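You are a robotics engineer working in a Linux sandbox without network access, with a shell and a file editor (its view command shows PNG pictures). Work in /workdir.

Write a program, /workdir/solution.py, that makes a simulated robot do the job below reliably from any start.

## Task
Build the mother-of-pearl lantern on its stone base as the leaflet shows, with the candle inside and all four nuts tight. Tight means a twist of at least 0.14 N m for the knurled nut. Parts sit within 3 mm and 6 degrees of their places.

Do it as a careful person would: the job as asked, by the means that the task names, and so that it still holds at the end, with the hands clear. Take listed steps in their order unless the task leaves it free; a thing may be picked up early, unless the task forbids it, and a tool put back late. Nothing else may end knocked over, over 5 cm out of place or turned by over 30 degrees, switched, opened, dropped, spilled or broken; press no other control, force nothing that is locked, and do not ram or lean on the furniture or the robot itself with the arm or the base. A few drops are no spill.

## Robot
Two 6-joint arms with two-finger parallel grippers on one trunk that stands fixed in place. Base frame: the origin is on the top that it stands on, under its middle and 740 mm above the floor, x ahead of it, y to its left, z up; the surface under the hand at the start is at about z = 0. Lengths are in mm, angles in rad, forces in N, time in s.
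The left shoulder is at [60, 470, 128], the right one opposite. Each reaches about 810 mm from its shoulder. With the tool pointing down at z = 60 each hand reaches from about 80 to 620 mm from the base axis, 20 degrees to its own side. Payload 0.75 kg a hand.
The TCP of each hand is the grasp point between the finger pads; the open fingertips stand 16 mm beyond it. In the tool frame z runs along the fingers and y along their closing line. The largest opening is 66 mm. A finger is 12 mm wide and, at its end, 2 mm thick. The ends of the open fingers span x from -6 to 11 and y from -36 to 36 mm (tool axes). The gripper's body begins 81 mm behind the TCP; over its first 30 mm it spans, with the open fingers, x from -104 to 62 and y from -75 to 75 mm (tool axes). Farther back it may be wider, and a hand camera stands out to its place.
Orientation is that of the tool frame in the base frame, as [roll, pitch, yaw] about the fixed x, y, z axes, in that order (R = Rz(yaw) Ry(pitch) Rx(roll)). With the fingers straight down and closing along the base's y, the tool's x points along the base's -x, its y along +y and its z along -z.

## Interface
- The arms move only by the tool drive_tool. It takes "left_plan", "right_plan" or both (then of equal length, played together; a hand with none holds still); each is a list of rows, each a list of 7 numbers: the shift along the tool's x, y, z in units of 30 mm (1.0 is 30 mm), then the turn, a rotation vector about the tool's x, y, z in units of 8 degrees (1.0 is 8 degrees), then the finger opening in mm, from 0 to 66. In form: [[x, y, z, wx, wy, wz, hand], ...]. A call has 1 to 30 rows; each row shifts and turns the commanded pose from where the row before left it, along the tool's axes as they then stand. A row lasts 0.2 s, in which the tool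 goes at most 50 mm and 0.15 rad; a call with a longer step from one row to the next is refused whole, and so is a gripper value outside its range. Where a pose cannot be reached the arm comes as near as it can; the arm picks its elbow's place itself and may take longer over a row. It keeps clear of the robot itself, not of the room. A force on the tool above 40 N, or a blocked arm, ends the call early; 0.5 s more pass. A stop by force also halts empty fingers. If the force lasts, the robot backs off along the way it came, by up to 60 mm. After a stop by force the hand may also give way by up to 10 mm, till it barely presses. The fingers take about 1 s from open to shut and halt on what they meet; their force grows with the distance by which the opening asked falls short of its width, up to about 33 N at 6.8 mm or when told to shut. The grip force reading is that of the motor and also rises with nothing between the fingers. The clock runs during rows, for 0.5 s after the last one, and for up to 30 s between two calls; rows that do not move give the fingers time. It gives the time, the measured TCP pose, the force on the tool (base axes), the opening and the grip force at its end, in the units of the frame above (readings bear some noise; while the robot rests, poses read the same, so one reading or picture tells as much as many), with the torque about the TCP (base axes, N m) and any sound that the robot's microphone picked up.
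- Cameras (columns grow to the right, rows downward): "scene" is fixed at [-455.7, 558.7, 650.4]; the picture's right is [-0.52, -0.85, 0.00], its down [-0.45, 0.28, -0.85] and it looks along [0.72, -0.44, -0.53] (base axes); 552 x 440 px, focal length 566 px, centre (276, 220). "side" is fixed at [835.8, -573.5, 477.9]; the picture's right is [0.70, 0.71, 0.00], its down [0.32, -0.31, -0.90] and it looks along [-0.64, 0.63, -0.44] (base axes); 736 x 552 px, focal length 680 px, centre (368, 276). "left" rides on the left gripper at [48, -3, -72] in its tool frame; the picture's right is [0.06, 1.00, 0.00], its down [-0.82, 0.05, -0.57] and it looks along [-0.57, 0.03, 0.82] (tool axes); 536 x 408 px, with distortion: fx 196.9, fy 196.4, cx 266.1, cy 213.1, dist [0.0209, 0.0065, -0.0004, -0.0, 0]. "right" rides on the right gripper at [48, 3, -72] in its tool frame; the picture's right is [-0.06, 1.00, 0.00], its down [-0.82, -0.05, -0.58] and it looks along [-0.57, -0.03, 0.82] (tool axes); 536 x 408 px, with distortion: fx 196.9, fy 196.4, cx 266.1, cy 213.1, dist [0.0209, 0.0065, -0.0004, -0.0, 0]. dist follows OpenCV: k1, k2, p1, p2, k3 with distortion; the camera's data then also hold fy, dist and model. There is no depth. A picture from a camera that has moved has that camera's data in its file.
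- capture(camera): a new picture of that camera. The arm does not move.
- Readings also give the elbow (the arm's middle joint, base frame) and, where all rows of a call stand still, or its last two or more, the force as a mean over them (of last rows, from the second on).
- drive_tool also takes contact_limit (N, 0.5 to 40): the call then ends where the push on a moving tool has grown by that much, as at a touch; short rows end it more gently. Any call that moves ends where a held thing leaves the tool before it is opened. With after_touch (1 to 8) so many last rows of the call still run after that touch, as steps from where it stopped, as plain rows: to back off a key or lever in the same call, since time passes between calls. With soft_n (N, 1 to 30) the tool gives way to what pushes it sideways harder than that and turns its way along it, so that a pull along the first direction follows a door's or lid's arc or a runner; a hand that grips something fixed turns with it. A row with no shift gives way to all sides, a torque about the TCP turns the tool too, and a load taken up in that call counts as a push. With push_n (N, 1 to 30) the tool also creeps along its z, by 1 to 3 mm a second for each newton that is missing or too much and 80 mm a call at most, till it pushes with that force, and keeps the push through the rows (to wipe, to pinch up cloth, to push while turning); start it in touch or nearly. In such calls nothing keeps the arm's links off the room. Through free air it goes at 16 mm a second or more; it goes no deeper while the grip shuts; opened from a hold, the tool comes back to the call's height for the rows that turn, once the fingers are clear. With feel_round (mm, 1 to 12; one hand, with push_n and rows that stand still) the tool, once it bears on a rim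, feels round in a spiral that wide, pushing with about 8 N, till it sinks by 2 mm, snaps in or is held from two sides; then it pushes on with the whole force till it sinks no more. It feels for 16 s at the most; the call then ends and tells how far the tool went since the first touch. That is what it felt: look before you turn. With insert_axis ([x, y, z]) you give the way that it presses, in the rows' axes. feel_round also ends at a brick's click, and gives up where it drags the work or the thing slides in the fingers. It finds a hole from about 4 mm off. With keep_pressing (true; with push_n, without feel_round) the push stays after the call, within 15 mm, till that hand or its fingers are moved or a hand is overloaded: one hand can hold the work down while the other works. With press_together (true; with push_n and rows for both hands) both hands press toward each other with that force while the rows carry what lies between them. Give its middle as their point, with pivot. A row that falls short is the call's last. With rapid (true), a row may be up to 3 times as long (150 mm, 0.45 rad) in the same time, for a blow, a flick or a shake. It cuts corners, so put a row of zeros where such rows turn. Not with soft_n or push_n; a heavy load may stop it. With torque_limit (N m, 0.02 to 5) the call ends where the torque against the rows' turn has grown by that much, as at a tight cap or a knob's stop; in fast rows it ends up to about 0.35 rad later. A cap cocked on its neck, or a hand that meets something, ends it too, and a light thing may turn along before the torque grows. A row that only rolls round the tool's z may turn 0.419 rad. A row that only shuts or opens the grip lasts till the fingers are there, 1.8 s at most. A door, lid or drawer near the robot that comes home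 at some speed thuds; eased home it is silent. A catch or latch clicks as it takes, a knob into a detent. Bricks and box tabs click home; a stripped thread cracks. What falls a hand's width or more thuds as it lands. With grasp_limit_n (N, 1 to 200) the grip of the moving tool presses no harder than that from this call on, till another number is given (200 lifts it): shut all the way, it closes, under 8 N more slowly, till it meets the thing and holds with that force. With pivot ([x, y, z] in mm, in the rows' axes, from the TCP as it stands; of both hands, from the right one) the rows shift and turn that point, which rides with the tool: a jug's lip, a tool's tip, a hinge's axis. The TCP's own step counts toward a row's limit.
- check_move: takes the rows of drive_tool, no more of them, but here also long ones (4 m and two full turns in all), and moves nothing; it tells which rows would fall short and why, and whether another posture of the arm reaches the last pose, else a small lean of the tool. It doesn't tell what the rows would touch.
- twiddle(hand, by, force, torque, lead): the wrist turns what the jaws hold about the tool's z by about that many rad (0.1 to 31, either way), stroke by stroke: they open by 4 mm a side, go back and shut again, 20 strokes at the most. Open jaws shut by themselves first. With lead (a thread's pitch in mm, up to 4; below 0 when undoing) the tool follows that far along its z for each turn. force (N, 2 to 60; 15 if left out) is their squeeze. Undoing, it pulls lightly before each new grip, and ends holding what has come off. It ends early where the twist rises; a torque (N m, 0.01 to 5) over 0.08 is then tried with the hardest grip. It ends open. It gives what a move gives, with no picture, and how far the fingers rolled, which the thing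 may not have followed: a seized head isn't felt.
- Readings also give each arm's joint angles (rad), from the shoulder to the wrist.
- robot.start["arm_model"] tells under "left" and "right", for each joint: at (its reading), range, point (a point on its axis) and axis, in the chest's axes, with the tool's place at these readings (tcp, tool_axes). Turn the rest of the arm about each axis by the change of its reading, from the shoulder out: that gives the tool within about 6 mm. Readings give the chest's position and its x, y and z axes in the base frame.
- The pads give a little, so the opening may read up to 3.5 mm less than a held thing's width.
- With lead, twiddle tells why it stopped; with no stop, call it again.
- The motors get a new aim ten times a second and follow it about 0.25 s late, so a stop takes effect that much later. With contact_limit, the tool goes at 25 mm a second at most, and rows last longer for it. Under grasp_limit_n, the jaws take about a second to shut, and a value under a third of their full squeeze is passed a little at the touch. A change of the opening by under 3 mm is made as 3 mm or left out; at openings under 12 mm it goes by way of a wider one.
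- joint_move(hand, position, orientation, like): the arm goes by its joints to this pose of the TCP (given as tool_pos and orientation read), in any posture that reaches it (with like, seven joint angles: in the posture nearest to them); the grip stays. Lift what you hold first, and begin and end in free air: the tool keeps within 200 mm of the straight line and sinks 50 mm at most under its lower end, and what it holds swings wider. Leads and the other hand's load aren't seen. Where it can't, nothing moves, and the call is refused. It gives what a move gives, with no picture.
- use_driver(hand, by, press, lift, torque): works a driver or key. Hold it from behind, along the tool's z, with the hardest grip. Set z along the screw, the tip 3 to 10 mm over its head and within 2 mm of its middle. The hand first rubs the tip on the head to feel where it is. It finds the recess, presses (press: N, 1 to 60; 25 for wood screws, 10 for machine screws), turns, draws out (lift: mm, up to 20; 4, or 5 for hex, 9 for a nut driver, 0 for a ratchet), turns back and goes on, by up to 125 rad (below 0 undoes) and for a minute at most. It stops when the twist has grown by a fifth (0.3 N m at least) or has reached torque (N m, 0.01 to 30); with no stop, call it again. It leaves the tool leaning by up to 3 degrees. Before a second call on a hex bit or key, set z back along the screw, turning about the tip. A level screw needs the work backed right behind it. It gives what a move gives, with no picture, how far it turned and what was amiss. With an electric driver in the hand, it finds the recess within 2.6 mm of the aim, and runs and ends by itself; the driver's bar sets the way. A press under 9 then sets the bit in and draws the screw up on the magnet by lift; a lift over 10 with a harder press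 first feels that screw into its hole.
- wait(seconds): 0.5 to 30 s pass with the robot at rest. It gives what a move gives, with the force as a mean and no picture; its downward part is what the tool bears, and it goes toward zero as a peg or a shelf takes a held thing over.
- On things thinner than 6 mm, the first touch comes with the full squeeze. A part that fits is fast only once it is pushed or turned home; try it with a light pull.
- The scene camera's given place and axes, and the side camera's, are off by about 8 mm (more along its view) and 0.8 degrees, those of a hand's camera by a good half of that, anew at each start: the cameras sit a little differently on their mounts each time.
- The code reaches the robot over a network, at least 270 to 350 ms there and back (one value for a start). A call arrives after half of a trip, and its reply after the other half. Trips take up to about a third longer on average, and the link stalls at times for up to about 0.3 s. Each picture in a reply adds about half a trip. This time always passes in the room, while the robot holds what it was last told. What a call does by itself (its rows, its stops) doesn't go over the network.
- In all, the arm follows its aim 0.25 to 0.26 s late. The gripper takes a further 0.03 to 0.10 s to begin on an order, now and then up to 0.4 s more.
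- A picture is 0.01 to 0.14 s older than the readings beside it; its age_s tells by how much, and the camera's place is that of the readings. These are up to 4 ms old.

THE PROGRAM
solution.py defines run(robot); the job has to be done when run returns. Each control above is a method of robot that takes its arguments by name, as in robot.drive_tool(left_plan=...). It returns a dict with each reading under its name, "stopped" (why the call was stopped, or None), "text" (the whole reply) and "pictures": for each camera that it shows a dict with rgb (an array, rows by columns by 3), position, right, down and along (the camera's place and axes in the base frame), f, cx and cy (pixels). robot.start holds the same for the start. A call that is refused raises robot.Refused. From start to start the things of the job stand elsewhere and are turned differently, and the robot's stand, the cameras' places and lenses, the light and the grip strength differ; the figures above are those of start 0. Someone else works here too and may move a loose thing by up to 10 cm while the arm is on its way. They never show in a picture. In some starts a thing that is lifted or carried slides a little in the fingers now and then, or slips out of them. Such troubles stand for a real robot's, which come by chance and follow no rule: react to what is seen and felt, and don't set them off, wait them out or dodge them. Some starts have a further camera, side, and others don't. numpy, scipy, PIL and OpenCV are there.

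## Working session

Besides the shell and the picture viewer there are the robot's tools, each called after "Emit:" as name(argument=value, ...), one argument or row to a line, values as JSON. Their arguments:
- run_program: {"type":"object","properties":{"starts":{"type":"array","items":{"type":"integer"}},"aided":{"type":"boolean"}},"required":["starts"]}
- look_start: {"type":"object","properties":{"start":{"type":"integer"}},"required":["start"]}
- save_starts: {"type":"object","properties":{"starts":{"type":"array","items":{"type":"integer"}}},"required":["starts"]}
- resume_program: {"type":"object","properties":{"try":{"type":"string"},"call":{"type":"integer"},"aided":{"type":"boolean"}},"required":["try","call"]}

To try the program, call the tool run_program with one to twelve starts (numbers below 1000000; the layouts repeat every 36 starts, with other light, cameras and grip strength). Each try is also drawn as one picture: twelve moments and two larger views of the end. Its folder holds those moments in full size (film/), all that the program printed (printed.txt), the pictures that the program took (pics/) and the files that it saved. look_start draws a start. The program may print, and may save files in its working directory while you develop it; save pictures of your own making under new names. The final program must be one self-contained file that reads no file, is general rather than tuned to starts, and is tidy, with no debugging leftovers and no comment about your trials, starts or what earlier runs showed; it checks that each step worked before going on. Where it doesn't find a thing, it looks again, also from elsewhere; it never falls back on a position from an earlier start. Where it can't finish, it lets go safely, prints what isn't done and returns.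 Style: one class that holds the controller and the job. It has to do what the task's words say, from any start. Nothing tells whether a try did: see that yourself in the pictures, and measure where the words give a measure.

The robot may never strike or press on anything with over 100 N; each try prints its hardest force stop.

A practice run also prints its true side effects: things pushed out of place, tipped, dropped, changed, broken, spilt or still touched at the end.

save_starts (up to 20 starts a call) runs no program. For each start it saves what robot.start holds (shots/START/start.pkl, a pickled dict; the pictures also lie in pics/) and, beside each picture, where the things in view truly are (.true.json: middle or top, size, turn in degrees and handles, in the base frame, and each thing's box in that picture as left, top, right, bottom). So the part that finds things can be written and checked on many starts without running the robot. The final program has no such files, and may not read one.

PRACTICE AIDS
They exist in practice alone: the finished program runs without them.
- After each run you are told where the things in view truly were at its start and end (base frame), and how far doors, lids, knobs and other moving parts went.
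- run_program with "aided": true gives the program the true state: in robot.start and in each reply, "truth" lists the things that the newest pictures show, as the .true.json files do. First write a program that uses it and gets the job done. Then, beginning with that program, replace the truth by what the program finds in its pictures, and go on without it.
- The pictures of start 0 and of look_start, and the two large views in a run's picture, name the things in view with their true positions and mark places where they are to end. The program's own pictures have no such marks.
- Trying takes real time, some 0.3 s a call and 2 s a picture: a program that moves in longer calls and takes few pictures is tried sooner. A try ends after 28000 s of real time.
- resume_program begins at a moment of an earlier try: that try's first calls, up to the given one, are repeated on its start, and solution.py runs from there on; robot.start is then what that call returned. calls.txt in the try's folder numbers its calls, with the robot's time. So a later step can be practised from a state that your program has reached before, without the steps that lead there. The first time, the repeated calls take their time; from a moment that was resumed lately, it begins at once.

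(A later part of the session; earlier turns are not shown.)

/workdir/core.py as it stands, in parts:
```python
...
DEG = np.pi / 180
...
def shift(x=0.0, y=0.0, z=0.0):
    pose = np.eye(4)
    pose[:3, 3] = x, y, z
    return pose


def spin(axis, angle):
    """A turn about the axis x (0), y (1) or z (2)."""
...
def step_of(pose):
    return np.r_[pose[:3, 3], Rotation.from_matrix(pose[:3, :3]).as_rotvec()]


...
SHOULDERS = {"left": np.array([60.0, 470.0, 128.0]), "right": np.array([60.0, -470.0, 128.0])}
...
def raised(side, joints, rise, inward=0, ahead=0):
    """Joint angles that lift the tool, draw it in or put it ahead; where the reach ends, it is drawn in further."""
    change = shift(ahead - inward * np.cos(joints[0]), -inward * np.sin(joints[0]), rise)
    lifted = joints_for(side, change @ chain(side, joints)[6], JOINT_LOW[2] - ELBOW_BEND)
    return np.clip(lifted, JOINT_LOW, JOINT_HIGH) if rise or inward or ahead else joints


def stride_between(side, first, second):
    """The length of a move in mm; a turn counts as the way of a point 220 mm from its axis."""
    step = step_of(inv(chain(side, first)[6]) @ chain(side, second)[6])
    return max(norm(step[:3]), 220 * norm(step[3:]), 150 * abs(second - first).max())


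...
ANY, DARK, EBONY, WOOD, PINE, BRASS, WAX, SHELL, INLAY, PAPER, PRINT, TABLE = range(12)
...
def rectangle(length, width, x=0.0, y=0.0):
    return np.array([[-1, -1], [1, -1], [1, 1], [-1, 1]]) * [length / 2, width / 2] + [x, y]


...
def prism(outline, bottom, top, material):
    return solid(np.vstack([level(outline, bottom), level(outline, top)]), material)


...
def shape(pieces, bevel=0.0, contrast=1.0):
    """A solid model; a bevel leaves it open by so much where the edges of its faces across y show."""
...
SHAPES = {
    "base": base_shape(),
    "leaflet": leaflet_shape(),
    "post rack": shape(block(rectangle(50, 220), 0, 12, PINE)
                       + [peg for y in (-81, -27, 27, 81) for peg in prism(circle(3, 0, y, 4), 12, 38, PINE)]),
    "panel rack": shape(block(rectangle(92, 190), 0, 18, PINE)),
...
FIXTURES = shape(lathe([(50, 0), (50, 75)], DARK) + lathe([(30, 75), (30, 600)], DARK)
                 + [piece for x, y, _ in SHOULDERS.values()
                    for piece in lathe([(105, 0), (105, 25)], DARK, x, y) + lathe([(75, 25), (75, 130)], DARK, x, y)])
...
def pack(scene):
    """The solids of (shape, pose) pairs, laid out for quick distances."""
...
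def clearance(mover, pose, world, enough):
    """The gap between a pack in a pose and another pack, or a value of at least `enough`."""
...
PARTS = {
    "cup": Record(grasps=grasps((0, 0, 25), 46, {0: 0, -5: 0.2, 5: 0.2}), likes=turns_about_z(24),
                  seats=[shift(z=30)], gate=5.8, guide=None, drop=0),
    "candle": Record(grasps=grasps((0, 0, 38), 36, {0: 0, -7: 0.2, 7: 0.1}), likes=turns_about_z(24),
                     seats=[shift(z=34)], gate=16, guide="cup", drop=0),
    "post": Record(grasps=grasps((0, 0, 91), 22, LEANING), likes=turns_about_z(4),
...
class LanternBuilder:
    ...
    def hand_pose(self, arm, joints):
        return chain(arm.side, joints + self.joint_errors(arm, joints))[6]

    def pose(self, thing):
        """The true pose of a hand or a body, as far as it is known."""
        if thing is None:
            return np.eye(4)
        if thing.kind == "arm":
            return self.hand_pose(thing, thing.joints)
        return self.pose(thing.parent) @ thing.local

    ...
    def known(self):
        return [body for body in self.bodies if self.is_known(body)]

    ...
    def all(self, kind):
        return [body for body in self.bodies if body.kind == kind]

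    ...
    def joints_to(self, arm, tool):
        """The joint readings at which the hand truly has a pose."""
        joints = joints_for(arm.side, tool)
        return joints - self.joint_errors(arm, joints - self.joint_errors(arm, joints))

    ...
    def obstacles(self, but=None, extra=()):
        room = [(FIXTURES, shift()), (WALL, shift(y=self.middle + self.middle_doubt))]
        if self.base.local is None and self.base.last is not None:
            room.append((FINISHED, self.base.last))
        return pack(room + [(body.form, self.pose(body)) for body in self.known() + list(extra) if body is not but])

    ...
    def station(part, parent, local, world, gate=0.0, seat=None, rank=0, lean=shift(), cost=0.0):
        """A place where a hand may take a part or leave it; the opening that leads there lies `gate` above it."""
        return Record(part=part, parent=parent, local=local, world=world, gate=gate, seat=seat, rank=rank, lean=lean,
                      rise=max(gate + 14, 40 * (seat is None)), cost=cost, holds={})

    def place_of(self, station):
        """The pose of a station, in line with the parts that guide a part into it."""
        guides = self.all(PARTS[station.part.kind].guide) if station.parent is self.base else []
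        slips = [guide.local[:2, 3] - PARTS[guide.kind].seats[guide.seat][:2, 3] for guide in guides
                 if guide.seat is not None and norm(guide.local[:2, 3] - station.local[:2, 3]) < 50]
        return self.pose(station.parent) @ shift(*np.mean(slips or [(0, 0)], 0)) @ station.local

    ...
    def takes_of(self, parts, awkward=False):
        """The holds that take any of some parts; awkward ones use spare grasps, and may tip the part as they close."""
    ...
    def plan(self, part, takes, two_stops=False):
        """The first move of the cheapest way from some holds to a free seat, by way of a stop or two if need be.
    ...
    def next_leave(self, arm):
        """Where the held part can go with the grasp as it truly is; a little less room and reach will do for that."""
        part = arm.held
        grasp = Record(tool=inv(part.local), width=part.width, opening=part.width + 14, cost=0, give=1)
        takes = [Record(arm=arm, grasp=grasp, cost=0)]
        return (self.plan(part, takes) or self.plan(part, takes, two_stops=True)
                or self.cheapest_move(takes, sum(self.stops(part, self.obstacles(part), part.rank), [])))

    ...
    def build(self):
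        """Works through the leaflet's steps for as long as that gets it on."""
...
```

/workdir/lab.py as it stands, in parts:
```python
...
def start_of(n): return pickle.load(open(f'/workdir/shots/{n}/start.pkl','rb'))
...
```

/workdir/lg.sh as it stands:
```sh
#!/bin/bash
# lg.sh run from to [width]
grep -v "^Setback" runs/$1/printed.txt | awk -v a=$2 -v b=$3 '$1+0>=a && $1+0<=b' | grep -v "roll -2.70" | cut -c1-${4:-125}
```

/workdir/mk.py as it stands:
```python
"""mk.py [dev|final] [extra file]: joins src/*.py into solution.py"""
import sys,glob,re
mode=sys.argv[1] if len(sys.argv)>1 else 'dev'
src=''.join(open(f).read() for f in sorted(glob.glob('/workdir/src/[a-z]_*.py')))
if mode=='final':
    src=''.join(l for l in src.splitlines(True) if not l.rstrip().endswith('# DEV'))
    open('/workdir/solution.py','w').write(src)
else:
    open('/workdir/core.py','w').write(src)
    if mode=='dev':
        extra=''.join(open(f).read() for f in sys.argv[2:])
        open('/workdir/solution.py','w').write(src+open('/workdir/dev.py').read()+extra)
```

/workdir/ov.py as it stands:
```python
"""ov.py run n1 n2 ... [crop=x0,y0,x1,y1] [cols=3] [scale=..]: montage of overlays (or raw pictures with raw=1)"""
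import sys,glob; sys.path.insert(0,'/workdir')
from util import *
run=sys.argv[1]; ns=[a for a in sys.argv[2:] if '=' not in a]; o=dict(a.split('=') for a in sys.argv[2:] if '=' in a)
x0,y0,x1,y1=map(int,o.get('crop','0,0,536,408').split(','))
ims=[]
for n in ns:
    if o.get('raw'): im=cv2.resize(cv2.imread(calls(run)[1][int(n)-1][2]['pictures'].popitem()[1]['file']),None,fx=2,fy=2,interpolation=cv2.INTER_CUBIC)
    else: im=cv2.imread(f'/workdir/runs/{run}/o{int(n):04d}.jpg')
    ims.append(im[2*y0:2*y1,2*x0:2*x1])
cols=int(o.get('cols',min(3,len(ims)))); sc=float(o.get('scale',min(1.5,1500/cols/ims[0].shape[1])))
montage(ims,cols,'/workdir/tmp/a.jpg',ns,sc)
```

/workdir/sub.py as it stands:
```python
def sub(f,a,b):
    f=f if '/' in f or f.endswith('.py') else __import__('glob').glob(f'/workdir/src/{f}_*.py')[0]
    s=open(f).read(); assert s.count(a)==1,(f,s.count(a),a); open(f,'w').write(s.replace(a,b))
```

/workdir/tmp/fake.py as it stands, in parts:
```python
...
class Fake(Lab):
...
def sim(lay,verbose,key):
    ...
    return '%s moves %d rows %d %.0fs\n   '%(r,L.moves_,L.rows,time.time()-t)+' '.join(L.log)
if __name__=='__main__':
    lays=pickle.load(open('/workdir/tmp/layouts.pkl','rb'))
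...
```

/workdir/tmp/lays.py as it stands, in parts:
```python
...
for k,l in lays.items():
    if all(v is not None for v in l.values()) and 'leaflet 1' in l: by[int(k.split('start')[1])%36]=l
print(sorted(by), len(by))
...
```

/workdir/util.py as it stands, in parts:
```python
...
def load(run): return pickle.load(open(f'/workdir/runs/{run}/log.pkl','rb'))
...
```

View /workdir/tmp/a.jpg

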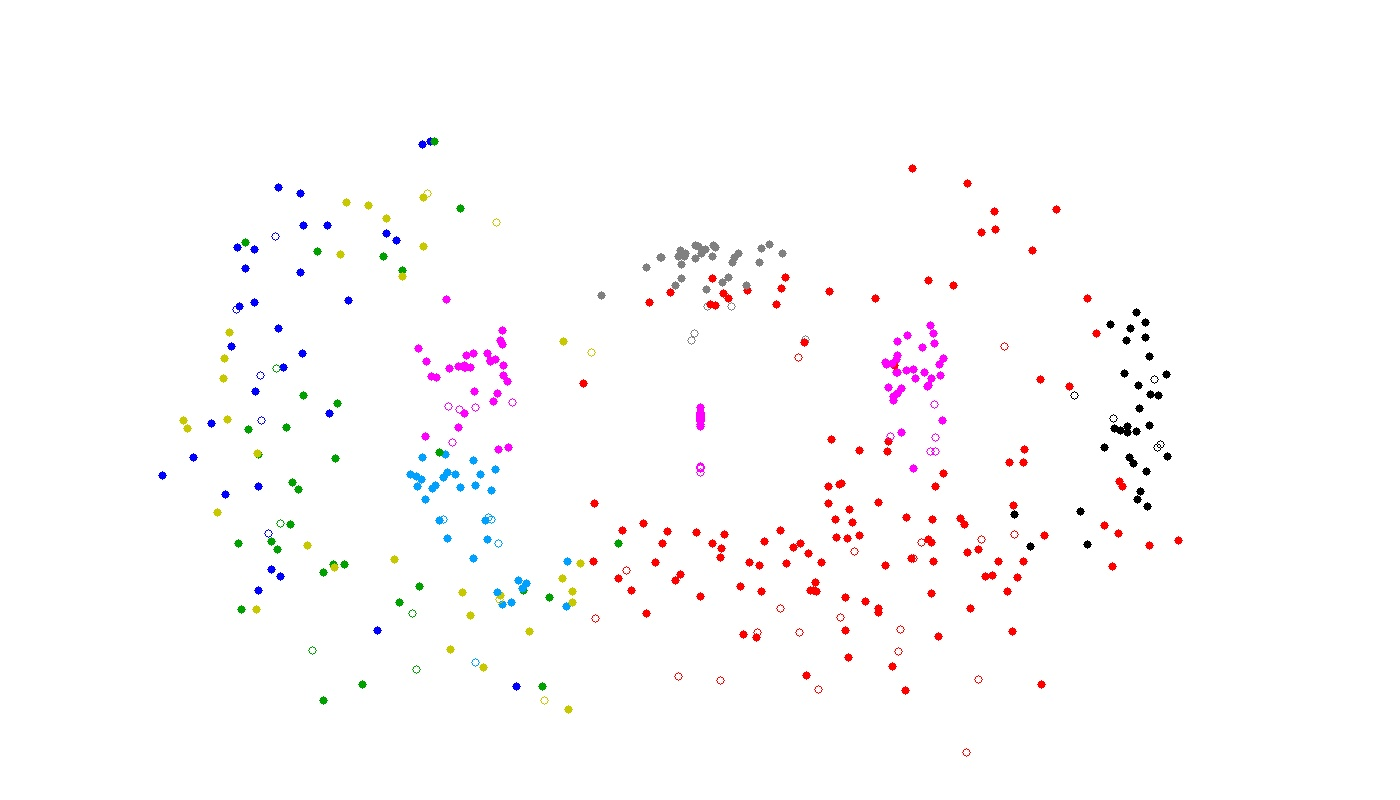

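```bash
cd /workdir && cat > tmp/fuzz.py <<'E'
import sys; sys.path[:0]=['/workdir','/workdir/tmp']
from fake import *
by=pickle.load(open('/workdir/tmp/by36.pkl','rb'))
def foot(kind):
    return SHAPES[kind] if kind!='frame' else shape(prism(rectangle(140,140),-14,10,ANY))
def gap(kind,pose,others):
    return clearance(pack([(foot(kind),shift())]),pose,pack([(foot(k),p) for k,p in others]+[(FIXTURES,shift())]),60)
def reach(p): return min(norm(p[:2,3]-s[:2]) for s in SHOULDERS.values())
lim={}
for n,l in by.items():
    for k,v in l.items():
        kind=k.rsplit(' ',1)[0]
        g=gap(kind,v,[(q.rsplit(' ',1)[0],p) for q,p in l.items() if q!=k])
        a=lim.setdefault(kind,[99,0,999]); a[0]=min(a[0],g); a[1]=max(a[1],reach(v)); a[2]=min(a[2],reach(v))
def layout(seed):
    rng=np.random.default_rng(seed)
    while True:
        A=by[int(rng.integers(36))]; b=A['base 1']; lay={'base 1':b}
        for k in ['leaflet 1','panel rack 1','pane rack 1','post rack 1','frame 1','cowl 1','candle 1','cup 1','nut 1','nut 2','nut 3','nut 4']:
            kind=k.rsplit(' ',1)[0]
            for t in range(60):
                B=by[int(rng.integers(36))]; bb=B['base 1']
                if abs(bb[0,3]-b[0,3])>25 and kind not in PARTS: continue
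                j=12 if kind not in PARTS else 25
                p=B[k].copy(); p[1,3]+=b[1,3]-bb[1,3]; p[:2,3]+=rng.uniform(-j,j,2); p=p@spin(2,rng.uniform(-1,1)*(2 if kind=='leaflet' else 8)*DEG)
                if lim[kind][2]-3<reach(p)<lim[kind][1]+3 and all(gap(kind,p,[(q.rsplit(' ',1)[0],v)])>=max(lim[kind][0],lim[q.rsplit(' ',1)[0]][0])-1 for q,v in lay.items()): lay[k]=p; break
            else: break
        else: return lay
if __name__=='__main__':
    if len(sys.argv)==1: print({k:np.round(v).tolist() for k,v in lim.items()})
    for s in sys.argv[1:]:
        lay=by[int(s[1:])] if s[0]=='r' else layout(int(s))
        print(s,lay['base 1'][:2,3].round(),sim(lay,len(sys.argv)==2,s).replace('\n',' |'),flush=True)
E
python tmp/fuzz.py; (python tmp/fuzz.py $(seq 0 39) > tmp/fuzzA.txt 2>&1 &) ; (python tmp/fuzz.py $(seq 40 79) > tmp/fuzzB.txt 2>&1 &); ./lg.sh 026_start176 70 150 150 | grep -v "^Setback" | head -40; ./lg.sh 026_start169 370 400 150 | grep -v "^Setback" | head -20
```

```text
{'base': [15.0, 545.0, 455.0], 'leaflet': [13.0, 645.0, 470.0], 'post rack': [17.0, 440.0, 217.0], 'panel rack': [17.0, 518.0, 307.0], 'pane rack': [6.0, 503.0, 272.0], 'frame': [6.0, 379.0, 194.0], 'cowl': [22.0, 618.0, 159.0], 'candle': [21.0, 566.0, 151.0], 'cup': [14.0, 586.0, 139.0], 'nut': [14.0, 616.0, 126.0]}
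  71   to 5.0: (0.6 -0.2 4.9 | -0.2 0.2 0.4) share 0.46 (0.0 -0.0 -0.1 | -0.1 -0.1 0.0)
  73   to -1.5: (1.0 -0.1 0.1 | -0.2 -0.1 0.4) share 0.45 (-0.1 -0.0 0.0 | -0.2 0.3 0.0)
  76 left (-0.2 -0.1 0.0 | 0.0 0.0 0.0) share 0.67
  76 TAKE cup 1 left tilt 0 [ 80. 120.   0.] seat None q [-1.51  0.2   2.04  0.01  0.94  0.02] cost 0.0 drop 0
  79 confirm 0.5813873927585108 0.5813873927585108
  81 take miss [-0.9 -0.3 -0. ] [-0.1  0.2 -0.2] share 0.56
  82 gripped 44.6 of 46.0 27.4
  83 STOP stopped in row 8 (left hand): the held thing left the tool; the commanded pose is now the measured one [ 80. 116.  63.]
  85 TROUBLE the cup slipped out of the fingers
  94 discover cup 1 [ 79. 118.   0.] [0. 0. 1.] rank 0 [0.53, 0.57, 0.29]
 103 TROUBLE the cup is not to be seen
 112 discover cup 1 [163.  88.   0.] [0. 0. 1.] rank 0 [0.65, 0.62, 0.32]
 121 discover cup 1 [163.  89.   0.] [0. 0. 1.] rank 0 [0.63, 0.62, 0.49]
 121 TAKE cup 1 left tilt 0 [163.  89.   0.] seat None q [-1.3   0.32  1.85  0.01  1.01 -0.04] cost 0.0 drop 0
 124 confirm 0.5088874388624803 0.5088874388624803
 126 take miss [-0.3  1.1 -0.4] [ 0.1 -0.1  0. ] share 0.58
 127 gripped 45.1 of 46.0 27.7
 129 held (0.3 -0.0 0.4 | -0.1 -0.5 -0.0) share 0.51
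 129 LEAVE cup 1 left tilt -0 [332.  -4.  30.] seat 0 q [-1.05  0.78  0.94  0.01  1.47  0.49] cost 1.3 drop 0
 134   to 10.8: (-1.5 0.1 9.5 | -0.1 1.5 -0.1) share 0.43 (-0.2 0.0 0.5 | 0.1 -1.2 -0.0)
 136   to 10.8: (0.1 -0.7 9.0 | 0.1 -0.7 -0.1) share 0.44 (0.1 -0.0 -0.4 | -0.0 0.9 -0.1)
 138   to -2.0: (0.7 -0.5 1.7 | -0.2 -0.9 -0.3) share 0.45 (-0.1 -0.1 0.4 | -0.2 0.6 -0.1)
 141 left (0.6 -0.7 0.1 | 0.1 0.1 -0.2) share 0.59
 141 TAKE candle 1 left tilt 0 [157. 234.   0.] seat None q [-1.18 -0.1   2.37  0.01  0.91  0.09] cost 0.0 drop 0
 144 confirm 0.5597890410153004 0.5597890410153004
 146 take miss [-1.4 -0.3 -1.5] [-0.1 -0.2 -0. ] share 0.32
 147 gripped 34.3 of 36.0 28.0
 149 held (0.3 0.2 3.2 | 0.5 -0.6 0.0) share 0.35
 149 LEAVE candle 1 left tilt -1 [331.  -4.  34.] seat 0 q [-1.04  0.77  0.89  0.01  1.53 -1.07] cost 0.1 drop 0
 374   to 104.2: (-1.0 0.0 106.0 | 0.0 0.3 0.3) share 0.70 (1.3 -0.0 1.3 | 0.2 -0.2 0.0)
 377   to 94.2: (-0.5 0.6 96.1 | 0.3 0.4 0.4) share 0.69 (1.2 -0.0 1.4 | 0.3 -0.2 -0.0)
 380   to 82.2: (0.1 0.1 84.5 | 0.4 0.4 0.3) share 0.73 (1.2 -0.0 1.3 | 0.3 -0.3 -0.0)
 383   to 46.0: (0.1 0.7 46.8 | 0.2 0.4 0.3) share 0.16 (1.3 -0.0 1.4 | 0.3 -0.3 -0.0)
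 386 left (0.0 -0.1 0.5 | 0.0 -0.0 0.2) share 0.13
 387 left (0.1 -0.0 -0.1 | 0.0 -0.1 0.0) share 0.12
 387 TROUBLE the panel is not where it was left
 398 discover panel 3 [ 336. -141.   36.] [-0. -0.  1.] rank 0 [0.25, 0.34, 0.43]
```

```bash
cd /workdir && python ov.py 026_start169 382 383 386 387 crop=130,70,400,300 cols=2
```

```text
(no output)
```

View /workdir/tmp/a.jpg

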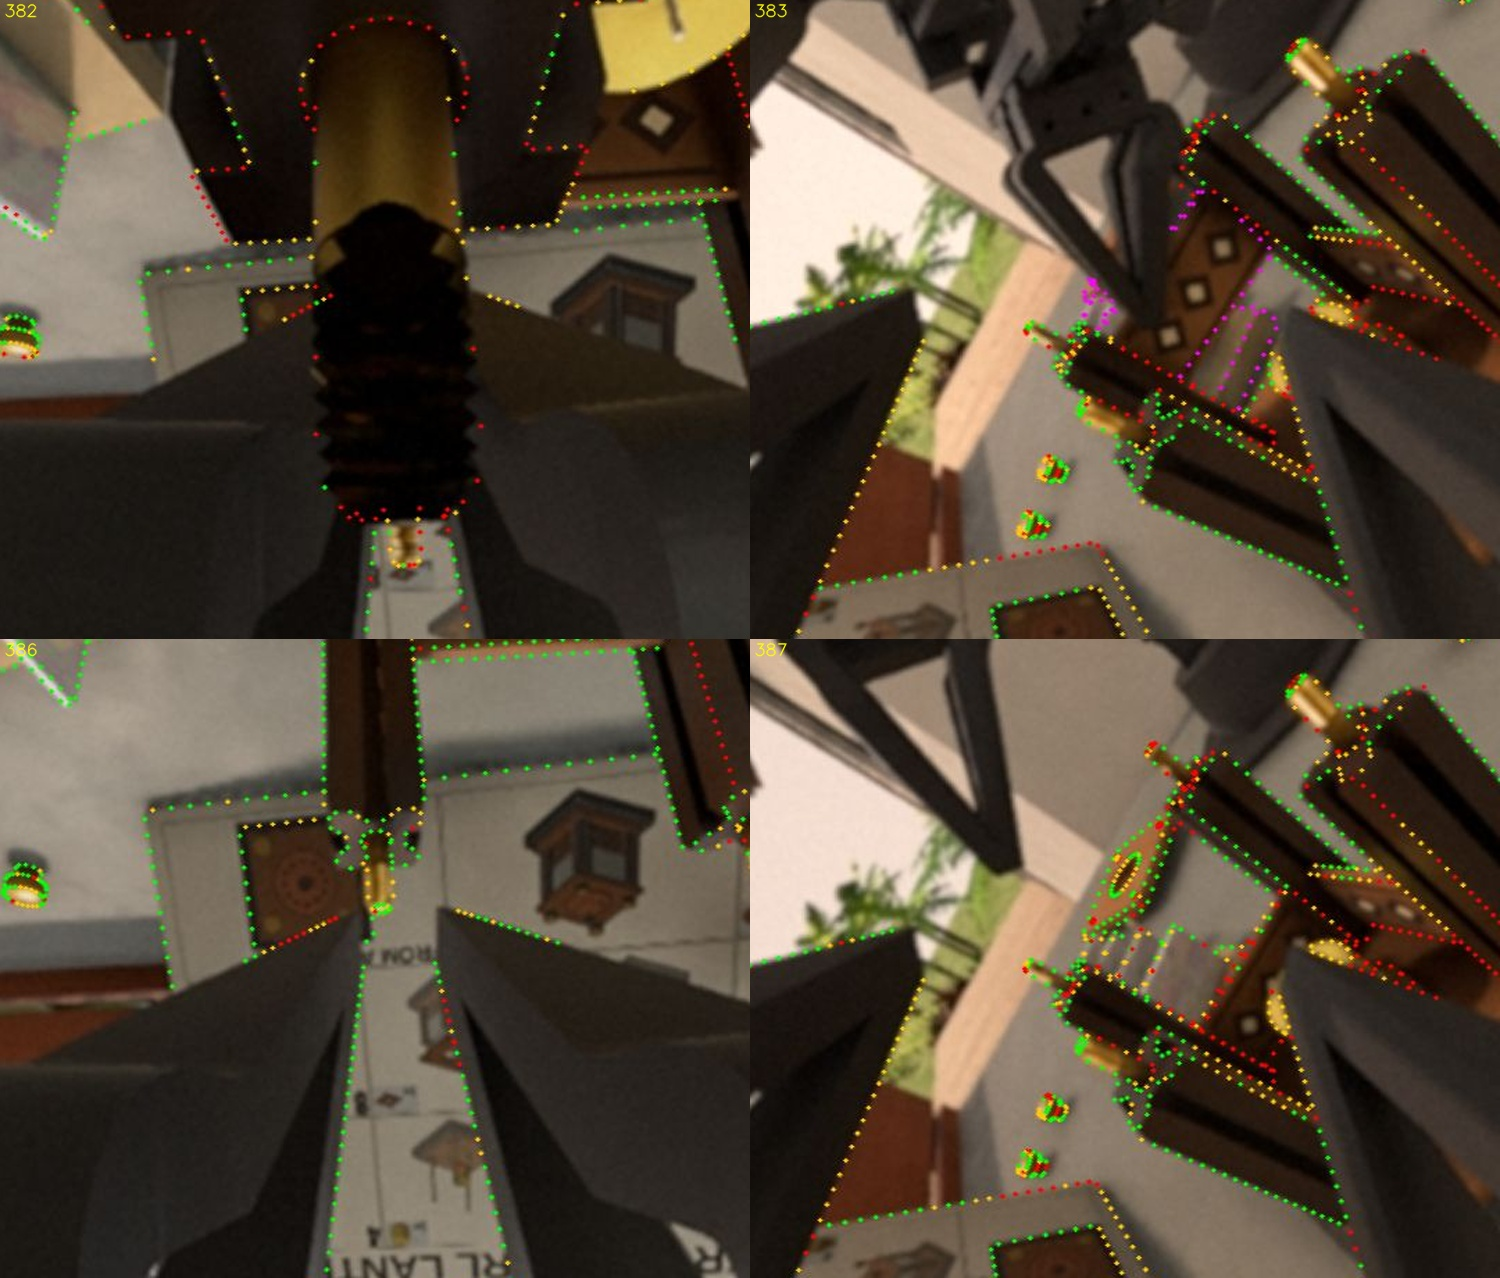

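```bash
cd /workdir && grep -lE "Error|Traceback" runs/0[12]*/printed.txt | head; cat runs/02[1-6]*/printed.txt | grep TROUBLE | sed -E 's/^ *[0-9]+ TROUBLE //; s/[0-9]+/N/g' | cut -c1-80 | sort | uniq -c | sort -rn | head -50; sleep 420; cat tmp/fuzzA.txt tmp/fuzzB.txt | cut -d'|' -f1
```

```text
runs/010_start0/printed.txt
runs/011_start0/printed.txt
runs/011_start7/printed.txt
runs/012_start0/printed.txt
runs/012_start7/printed.txt
runs/013_start0/printed.txt
runs/013_start1/printed.txt
runs/013_start2/printed.txt
runs/013_start7/printed.txt
runs/014_start0/printed.txt
     42 the panel has slid in the fingers
     22 no hand can bring a nut to its place
     18 the panel does not go in
     14 the panel is not to be seen
     14 no hand can bring a panel to its place
     13 the fingers did not get the nut
     12 the nut is not to be seen
     12 the fingers did not get the nut on its rod
     10 the nut is not where it was
      8 the post is not where it was
      8 the nut slipped out of the fingers
      8 the frame is not where it was
      7 the nut has slid in the fingers
      6 the cup is not where it was
      5 the frame has slid in the fingers
      4 the right hand has no free way
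      4 the left arm was stopped: stopped in row N (left hand): the force on the tool pa
      3 the right arm was stopped: stopped in row N (right hand): the force on the tool 
      3 the right arm was stopped: out of reach
      3 the post slipped out of the fingers
      3 the nut is not where it was left
      2 the post is not to be seen
      2 the post has slid in the fingers
      2 the panel is not where it was left
      2 the pane has slid in the fingers
      2 the frame slipped out of the fingers
      2 the frame is not to be seen
      2 the cowl is not where it was
      2 the candle has slid in the fingers
      2 the base is not where it was
      1 the panel is stuck N mm above its place
      1 the nut does not go in
      1 the frame does not go in
      1 the cup slipped out of the fingers
      1 the cup is not to be seen
      1 the cowl has slid in the fingers
      1 the candle is not where it was
0 [ 331. -101.] ok moves 54 rows 3646 61s 
1 [334.  -4.] ok moves 46 rows 3042 34s 
2 [ 331. -101.] ok moves 54 rows 3750 57s 
3 [334.  -2.] ok moves 48 rows 3223 48s 
4 [ 332. -100.] ok moves 52 rows 3485 43s 
5 [332.   1.] ok moves 48 rows 3231 44s 
6 [334.   1.] ok moves 44 rows 3007 38s 
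7 [ 330. -100.] ok moves 56 rows 3763 55s 
8 [336. -96.] ok moves 54 rows 3610 51s 
40 [329.   1.] ok moves 48 rows 3209 54s 
41 [330.   1.] ok moves 46 rows 3193 54s 
42 [ 333. -100.] ok moves 52 rows 3532 47s 
43 [332.  98.] ok moves 44 rows 2904 35s 
44 [332.   1.] ok moves 48 rows 3166 47s 
45 [ 330. -102.] ok moves 54 rows 3401 54s 
46 [332.  98.] ok moves 48 rows 3213 47s 
47 [ 333. -100.] ok moves 54 rows 3650 55s 
```

```bash
cd /workdir && grep -lE "Error|Traceback" runs/01[5-9]*/printed.txt runs/02*/printed.txt | while read f; do echo $f $(grep -E "Error" $f | tail -1 | cut -c1-100); done; sleep 560
```

```text
runs/015_start10/printed.txt RuntimeError: the nut cannot be set down as it is held
runs/015_start12/printed.txt RuntimeError: the right arm was stopped: stopped in row 8 (right hand): the force on the tool passed
runs/015_start15/printed.txt RuntimeError: the panel is not to be seen
runs/015_start18/printed.txt RuntimeError: the right arm was stopped: stopped in row 9 (right hand): the force on the tool passed
runs/015_start2/printed.txt RuntimeError: the nut was not where it had been
runs/015_start7/printed.txt RuntimeError: the cowl does not go in
```

```bash
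sleep 570
```

```text
(no output)
```

```bash
sleep 480; cd /workdir; cat tmp/fuzzA.txt tmp/fuzzB.txt | wc -l;  cat tmp/fuzzA.txt tmp/fuzzB.txt | grep -v " ok moves"
```

```text
79
31 [331. -99.] the right hand has no free way moves 13 rows 612 31s |   nut 3R0* nut 4R0* cup 1L0* cup 1R0 candlL0* candlR-0
```

```bash
cd /workdir && cat > tmp/w31.py <<'E'
import sys; sys.path[:0]=['/workdir','/workdir/tmp']
from fuzz import *
L=Fake(start_of(0)); L.__dict__.update(pickle.load(open('tmp/stuck%s.pkl'%sys.argv[1],'rb'))); L.verbose=True
for b in L.bodies: b.form=SHAPES[b.kind]
for b in L.bodies:
    if b.parent is None: print(b.name,b.local[:2,3].round(),round(np.degrees(step_of(b.local)[5])),end='; ')
print()
for a in L.arms.values(): print(a.side,L.pose(a)[:3,3].round(),a.joints.round(2),a.held and a.held.name,a.parked)
def note(s,*a):
    if a[0] in('TAKE','LEAVE','TROUBLE'):
        s.moves_+=1; print(*[str(x)[:110] for x in a])
        if s.moves_>24: raise SystemExit
Fake.note=note
L.build()
E
python tmp/w31.py 31 | cut -c1-400
```

```text
base 1 [331. -99.] 1; leaflet 1 [493. -94.] -2; post rack 1 [149.  81.] 162; panel rack 1 [326. 126.] -4; pane rack 1 [ 398. -296.] 5; frame 1 [ 327. -508.] 78; cowl 1 [459. 353.] 2; nut 1 [ 193. -193.] -8; nut 2 [ 162. -267.] 2; nut 3 [ 180. -100.] 75; nut 4 [  80. -100.] 90; 
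left [280. 470. 280.] [ 0.   -0.39  1.79  0.    1.83  0.  ] None True
right [ 59. 102.  78.] [ 1.57  0.9   0.64  0.    1.6  -0.52] candle 1 False
LEAVE candle 1 right tilt -0 [331. -99.  34.] seat 0 q [ 0.94  0.43  1.5  -0.    1.22 -0.64] cost 0.3 drop 0
TROUBLE the right hand has no free way
Setback: the right hand has no free way.
LEAVE candle 1 right tilt -0 [331. -99.  34.] seat 0 q [ 0.94  0.43  1.5  -0.    1.22 -0.64] cost 0.3 drop 0
TROUBLE the right hand has no free way
Setback: the right hand has no free way.
LEAVE candle 1 right tilt -0 [331. -99.  34.] seat 0 q [ 0.94  0.43  1.5  -0.    1.22 -0.64] cost 0.3 drop 0
TROUBLE the right hand has no free way
Setback: the right hand has no free way.
LEAVE candle 1 right tilt -0 [331. -99.  34.] seat 0 q [ 0.94  0.43  1.5  -0.    1.22 -0.64] cost 0.3 drop 0
TROUBLE the right hand has no free way
Setback: the right hand has no free way.
LEAVE candle 1 right tilt -0 [331. -99.  34.] seat 0 q [ 0.94  0.43  1.5  -0.    1.22 -0.64] cost 0.3 drop 0
TROUBLE the right hand has no free way
Setback: the right hand has no free way.
LEAVE candle 1 right tilt -0 [331. -99.  34.] seat 0 q [ 0.94  0.43  1.5  -0.    1.22 -0.64] cost 0.3 drop 0
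TROUBLE the right hand has no free way
```

```bash
cd /workdir && cat > tmp/w31b.py <<'E'
import sys; sys.path[:0]=['/workdir','/workdir/tmp']
from fuzz import *
L=Fake(start_of(0)); L.__dict__.update(pickle.load(open('tmp/stuck%s.pkl'%sys.argv[1],'rb'))); L.verbose=True
for b in L.bodies: b.form=SHAPES[b.kind]
arm=L.arms['right']; mv=L.next_leave(arm); h=mv.leave
tool=shift(z=h.station.rise)@L.place_of(h.station)@h.like@inv(arm.held.local)
hand=L.hand(arm,[arm.opening],arm.held); goal=L.joints_to(arm,tool)
W={b.name:pack([(b.form,L.pose(b))]) for b in L.known() if b is not arm.held}; W['fix']=pack([(FIXTURES,shift())])
for rise in (0,40,90,150):
  corners=[arm.joints,raised('right',arm.joints,rise),raised('right',goal,90),goal]
  path=np.vstack([arm.joints]+[np.linspace(a,b,int(stride_between('right',a,b)/14)+2)[1:] for a,b in zip(corners,corners[1:]) if a is not b])
  out=[]
  for q in path[:16]:
    p=L.hand_pose(arm,q); r={k:clearance(hand,p,w,25) for k,w in W.items()}; k=min(r,key=r.get); out.append('%s %s %.0f'%(p[:3,3].round().astype(int).tolist(),k,r[k]))
  print(rise,'; '.join(out))
E
python tmp/w31b.py 31
```

```text
0 [59, 102, 78] fix 10; [73, 99, 83] fix 12; [86, 95, 89] post 2 13; [100, 91, 94] post 2 6; [113, 87, 99] post 2 -1; [126, 82, 104] post 3 -4; [139, 77, 109] post 3 -9; [152, 71, 114] post 3 -10; [164, 65, 119] post 3 -7; [176, 58, 124] post 3 1; [188, 52, 129] post 3 11; [199, 44, 133] post 3 22; [211, 37, 138] base 1 25; [221, 29, 143] base 1 25; [232, 21, 147] base 1 25; [242, 12, 151] base 1 25
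40 [59, 102, 78] fix 10; [59, 103, 91] fix 11; [59, 103, 105] fix 11; [59, 102, 118] fix 9; [73, 99, 122] fix 12; [87, 95, 126] fix 20; [102, 92, 130] post 2 18; [115, 87, 134] post 3 7; [129, 83, 138] post 3 -5; [142, 77, 142] post 3 -8; [155, 72, 145] post 3 -9; [168, 65, 149] post 3 -3; [181, 59, 152] post 3 10; [193, 51, 156] post 3 23; [205, 44, 159] base 1 25; [217, 36, 162] base 1 25
90 [59, 102, 78] fix 10; [59, 101, 90] fix 8; [59, 99, 102] fix 7; [59, 97, 114] fix 5; [59, 95, 126] fix 3; [59, 92, 138] fix 0; [59, 89, 149] fix -3; [59, 85, 161] fix -6; [74, 83, 163] fix 1; [88, 80, 166] fix 10; [102, 76, 168] post 3 14; [116, 72, 170] post 3 16; [130, 68, 172] post 3 18; [144, 63, 174] post 2 20; [157, 57, 176] post 2 22; [170, 51, 178] post 3 24
150 [59, 102, 78] fix 10; [59, 100, 91] fix 8; [59, 97, 105] fix 5; [59, 94, 118] fix 2; [59, 91, 131] fix -1; [59, 87, 144] fix -4; [59, 83, 157] fix -8; [59, 79, 170] fix -12; [59, 74, 183] fix -15; [59, 69, 195] fix -19; [59, 63, 208] fix -21; [74, 62, 208] fix -11; [88, 59, 208] fix 1; [102, 57, 208] fix 12; [117, 53, 208] fix 23; [131, 49, 208] base 1 25
```

```bash
cd /workdir && python - <<'E'
from sub import sub
sub('f','''    def travel(self, arm, tool, opening=None):
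        """Moves the hand to a pose by the lowest way that keeps clear of all things, stepping aside if need be."""
''','''    def detours(self, arm, goal):
        """The corners of ways to some joint angles, each with the lack of room that will do for it.

        They go ever higher, then step aside as well, and at last are left to chance.
        """
        ends, rises = (arm.joints, goal), sorted(itertools.product((0, 40, 90, 150, 220), repeat=2), key=sum)
        for aside, heights in itertools.product(((0, 0), (120, 0), (0, 90), (-80, 0)), rises):
            first, last = (raised(arm.side, end, height) for end, height in zip(ends, heights))
            yield [first, raised(arm.side, first, 0, *aside), raised(arm.side, last, 0, *aside), last], 0.0
        for _ in range(200):
            yield [raised(arm.side, end, *self.rng.uniform([0, -60, -60], [220, 100, 100])) for end in ends], 0.3

    def travel(self, arm, tool, opening=None):
        """Moves the hand to a pose by the first way that keeps clear of all things."""
''')
sub('f','''        asides = (0, 0), (120, 0), (0, 90), (-80, 0), self.rng.uniform(-60, 120, 2)
        detours = sorted(itertools.product((0, 40, 90, 150, 220), repeat=2), key=sum)
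        for aside, rises in itertools.product(asides, detours):
            corners = [arm.joints, raised(arm.side, arm.joints, rises[0]), raised(arm.side, goal, rises[1]), goal]
            if any(aside):
                corners[2:2] = [raised(arm.side, corner, 0, *aside) for corner in corners[1:3]]
            path = np.vstack([arm.joints] + [np.linspace(a, b, int(stride_between(arm.side, a, b) / 7) + 2)[1:]
                                             for a, b in zip(corners, corners[1:]) if a is not b])
''','''        for corners, tolerated in self.detours(arm, goal):
            path = np.vstack([arm.joints] + [np.linspace(a, b, int(stride_between(arm.side, a, b) / 7) + 2)[1:]
                                             for a, b in zip([arm.joints, *corners], [*corners, goal]) if a is not b])
''')
sub('f','''            if best.lack <= 0:
''','''            if best.lack <= tolerated:
''')
sub('g','''        for parts, awkward, two_stops in ((stranded, True, False), (loose, False, False), (loose, True, False),
                                          (loose, True, True), (movable, False, False)):
            move = parts and self.plan(loose[0] if parts is movable else parts[0], self.takes_of(parts, awkward), two_stops)
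            if move:
                return move
        return None
''','''
        def plan_for(parts, awkward=False, two_stops=False):
            part = loose[0] if parts is movable else parts[0]
            return self.plan(part, self.takes_of(parts, awkward), two_stops)

        return (stranded and plan_for(stranded, True) or plan_for(loose) or plan_for(loose, True)
                or plan_for(loose, True, two_stops=True) or movable and plan_for(movable))
''')
E
python mk.py core; time python tmp/w31.py 31 | cut -c1-150 | tail -n +4 | head -8; cat tmp/fuzzA.txt tmp/fuzzB.txt | wc -l;  cat tmp/fuzzA.txt tmp/fuzzB.txt | grep -v " ok moves"
```

```text
LEAVE candle 1 right tilt -0 [331. -99.  34.] seat 0 q [ 0.94  0.43  1.5  -0.    1.22 -0.64] cost 0.3 drop 0
TAKE post 2 right tilt 12 [157. 107.  12.] seat None q [ 1.41  0.74  0.87 -0.03  1.33  0.16] cost 0.0 drop 0
LEAVE post 2 right tilt 12 [ 375. -142.   31.] seat 1 q [ 0.87  0.28  1.57 -0.17  1.16  0.92] cost 0.1 drop 0
TAKE post 3 right tilt 12 [141.  55.  12.] seat None q [ 1.43  0.51  1.27 -0.04  1.16  0.18] cost 0.0 drop 0
LEAVE post 3 right tilt 12 [ 287. -143.   31.] seat 0 q [ 1.05  0.11  1.8  -0.2   1.13  1.11] cost 0.2 drop 0
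TAKE post 4 right tilt 12 [124.   4.  12.] seat None q [ 1.45  0.33  1.56 -0.05  1.05  0.21] cost 0.0 drop 0
LEAVE post 4 right tilt 12 [286. -55.  31.] seat 3 q [ 1.03  0.31  1.52  0.12  1.13 -0.6 ] cost 0.2 drop 0
TAKE post 1 right tilt 24 [174. 158.  12.] seat None q [ 1.41  0.82  0.77 -0.07  1.15  0.16] cost 0.3 drop 0
80
31 [331. -99.] the right hand has no free way moves 13 rows 612 31s |   nut 3R0* nut 4R0* cup 1L0* cup 1R0 candlL0* candlR-0
real	0m11.042s
user	0m9.044s
sys	0m1.955s
```

```bash
cd /workdir && cat > tmp/fuzz2.py <<'E'
import sys; sys.path[:0]=['/workdir','/workdir/tmp']
from fuzz import *
import fake
take=Fake.take
def take2(s,h):
    p=h.station.part; g=s.__dict__.setdefault('g',np.random.default_rng(int(s.key))); done=s.__dict__.setdefault('done',[])
    if p.kind in('nut','cup','candle','cowl') and p.parent is None and p.name not in done and g.random()<0.35:
        done.append(p.name)
        for t in range(100):
            a=g.uniform(0,6.3); q=shift(*g.uniform(40,100)*np.array([np.cos(a),np.sin(a)]))@p.local
            if clearance(pack([(p.form,shift())]),q,s.obstacles(p,s.stands),20)>=14 and lim[p.kind][2]<reach(q)<lim[p.kind][1] and q[0,3]>-20 and abs(q[1,3]-s.middle)<560:
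                p.local=q; s.log.append('[%s>%d,%d]'%(p.name,*q[:2,3])); return
    take(s,h)
Fake.take=take2
for s in sys.argv[1:]:
    lay=layout(int(s))
    print(s,lay['base 1'][:2,3].round(),sim(lay,len(sys.argv)==2,s).replace('\n',' |'),flush=True)
E
rm -rf tmp/src_028; cp -r src tmp/src_028; python mk.py dev && python -c "import solution" && (nice python tmp/fuzz2.py $(seq 100 159) > tmp/fuzzC.txt 2>&1 &); sleep 1; echo started
```

```text
started
```

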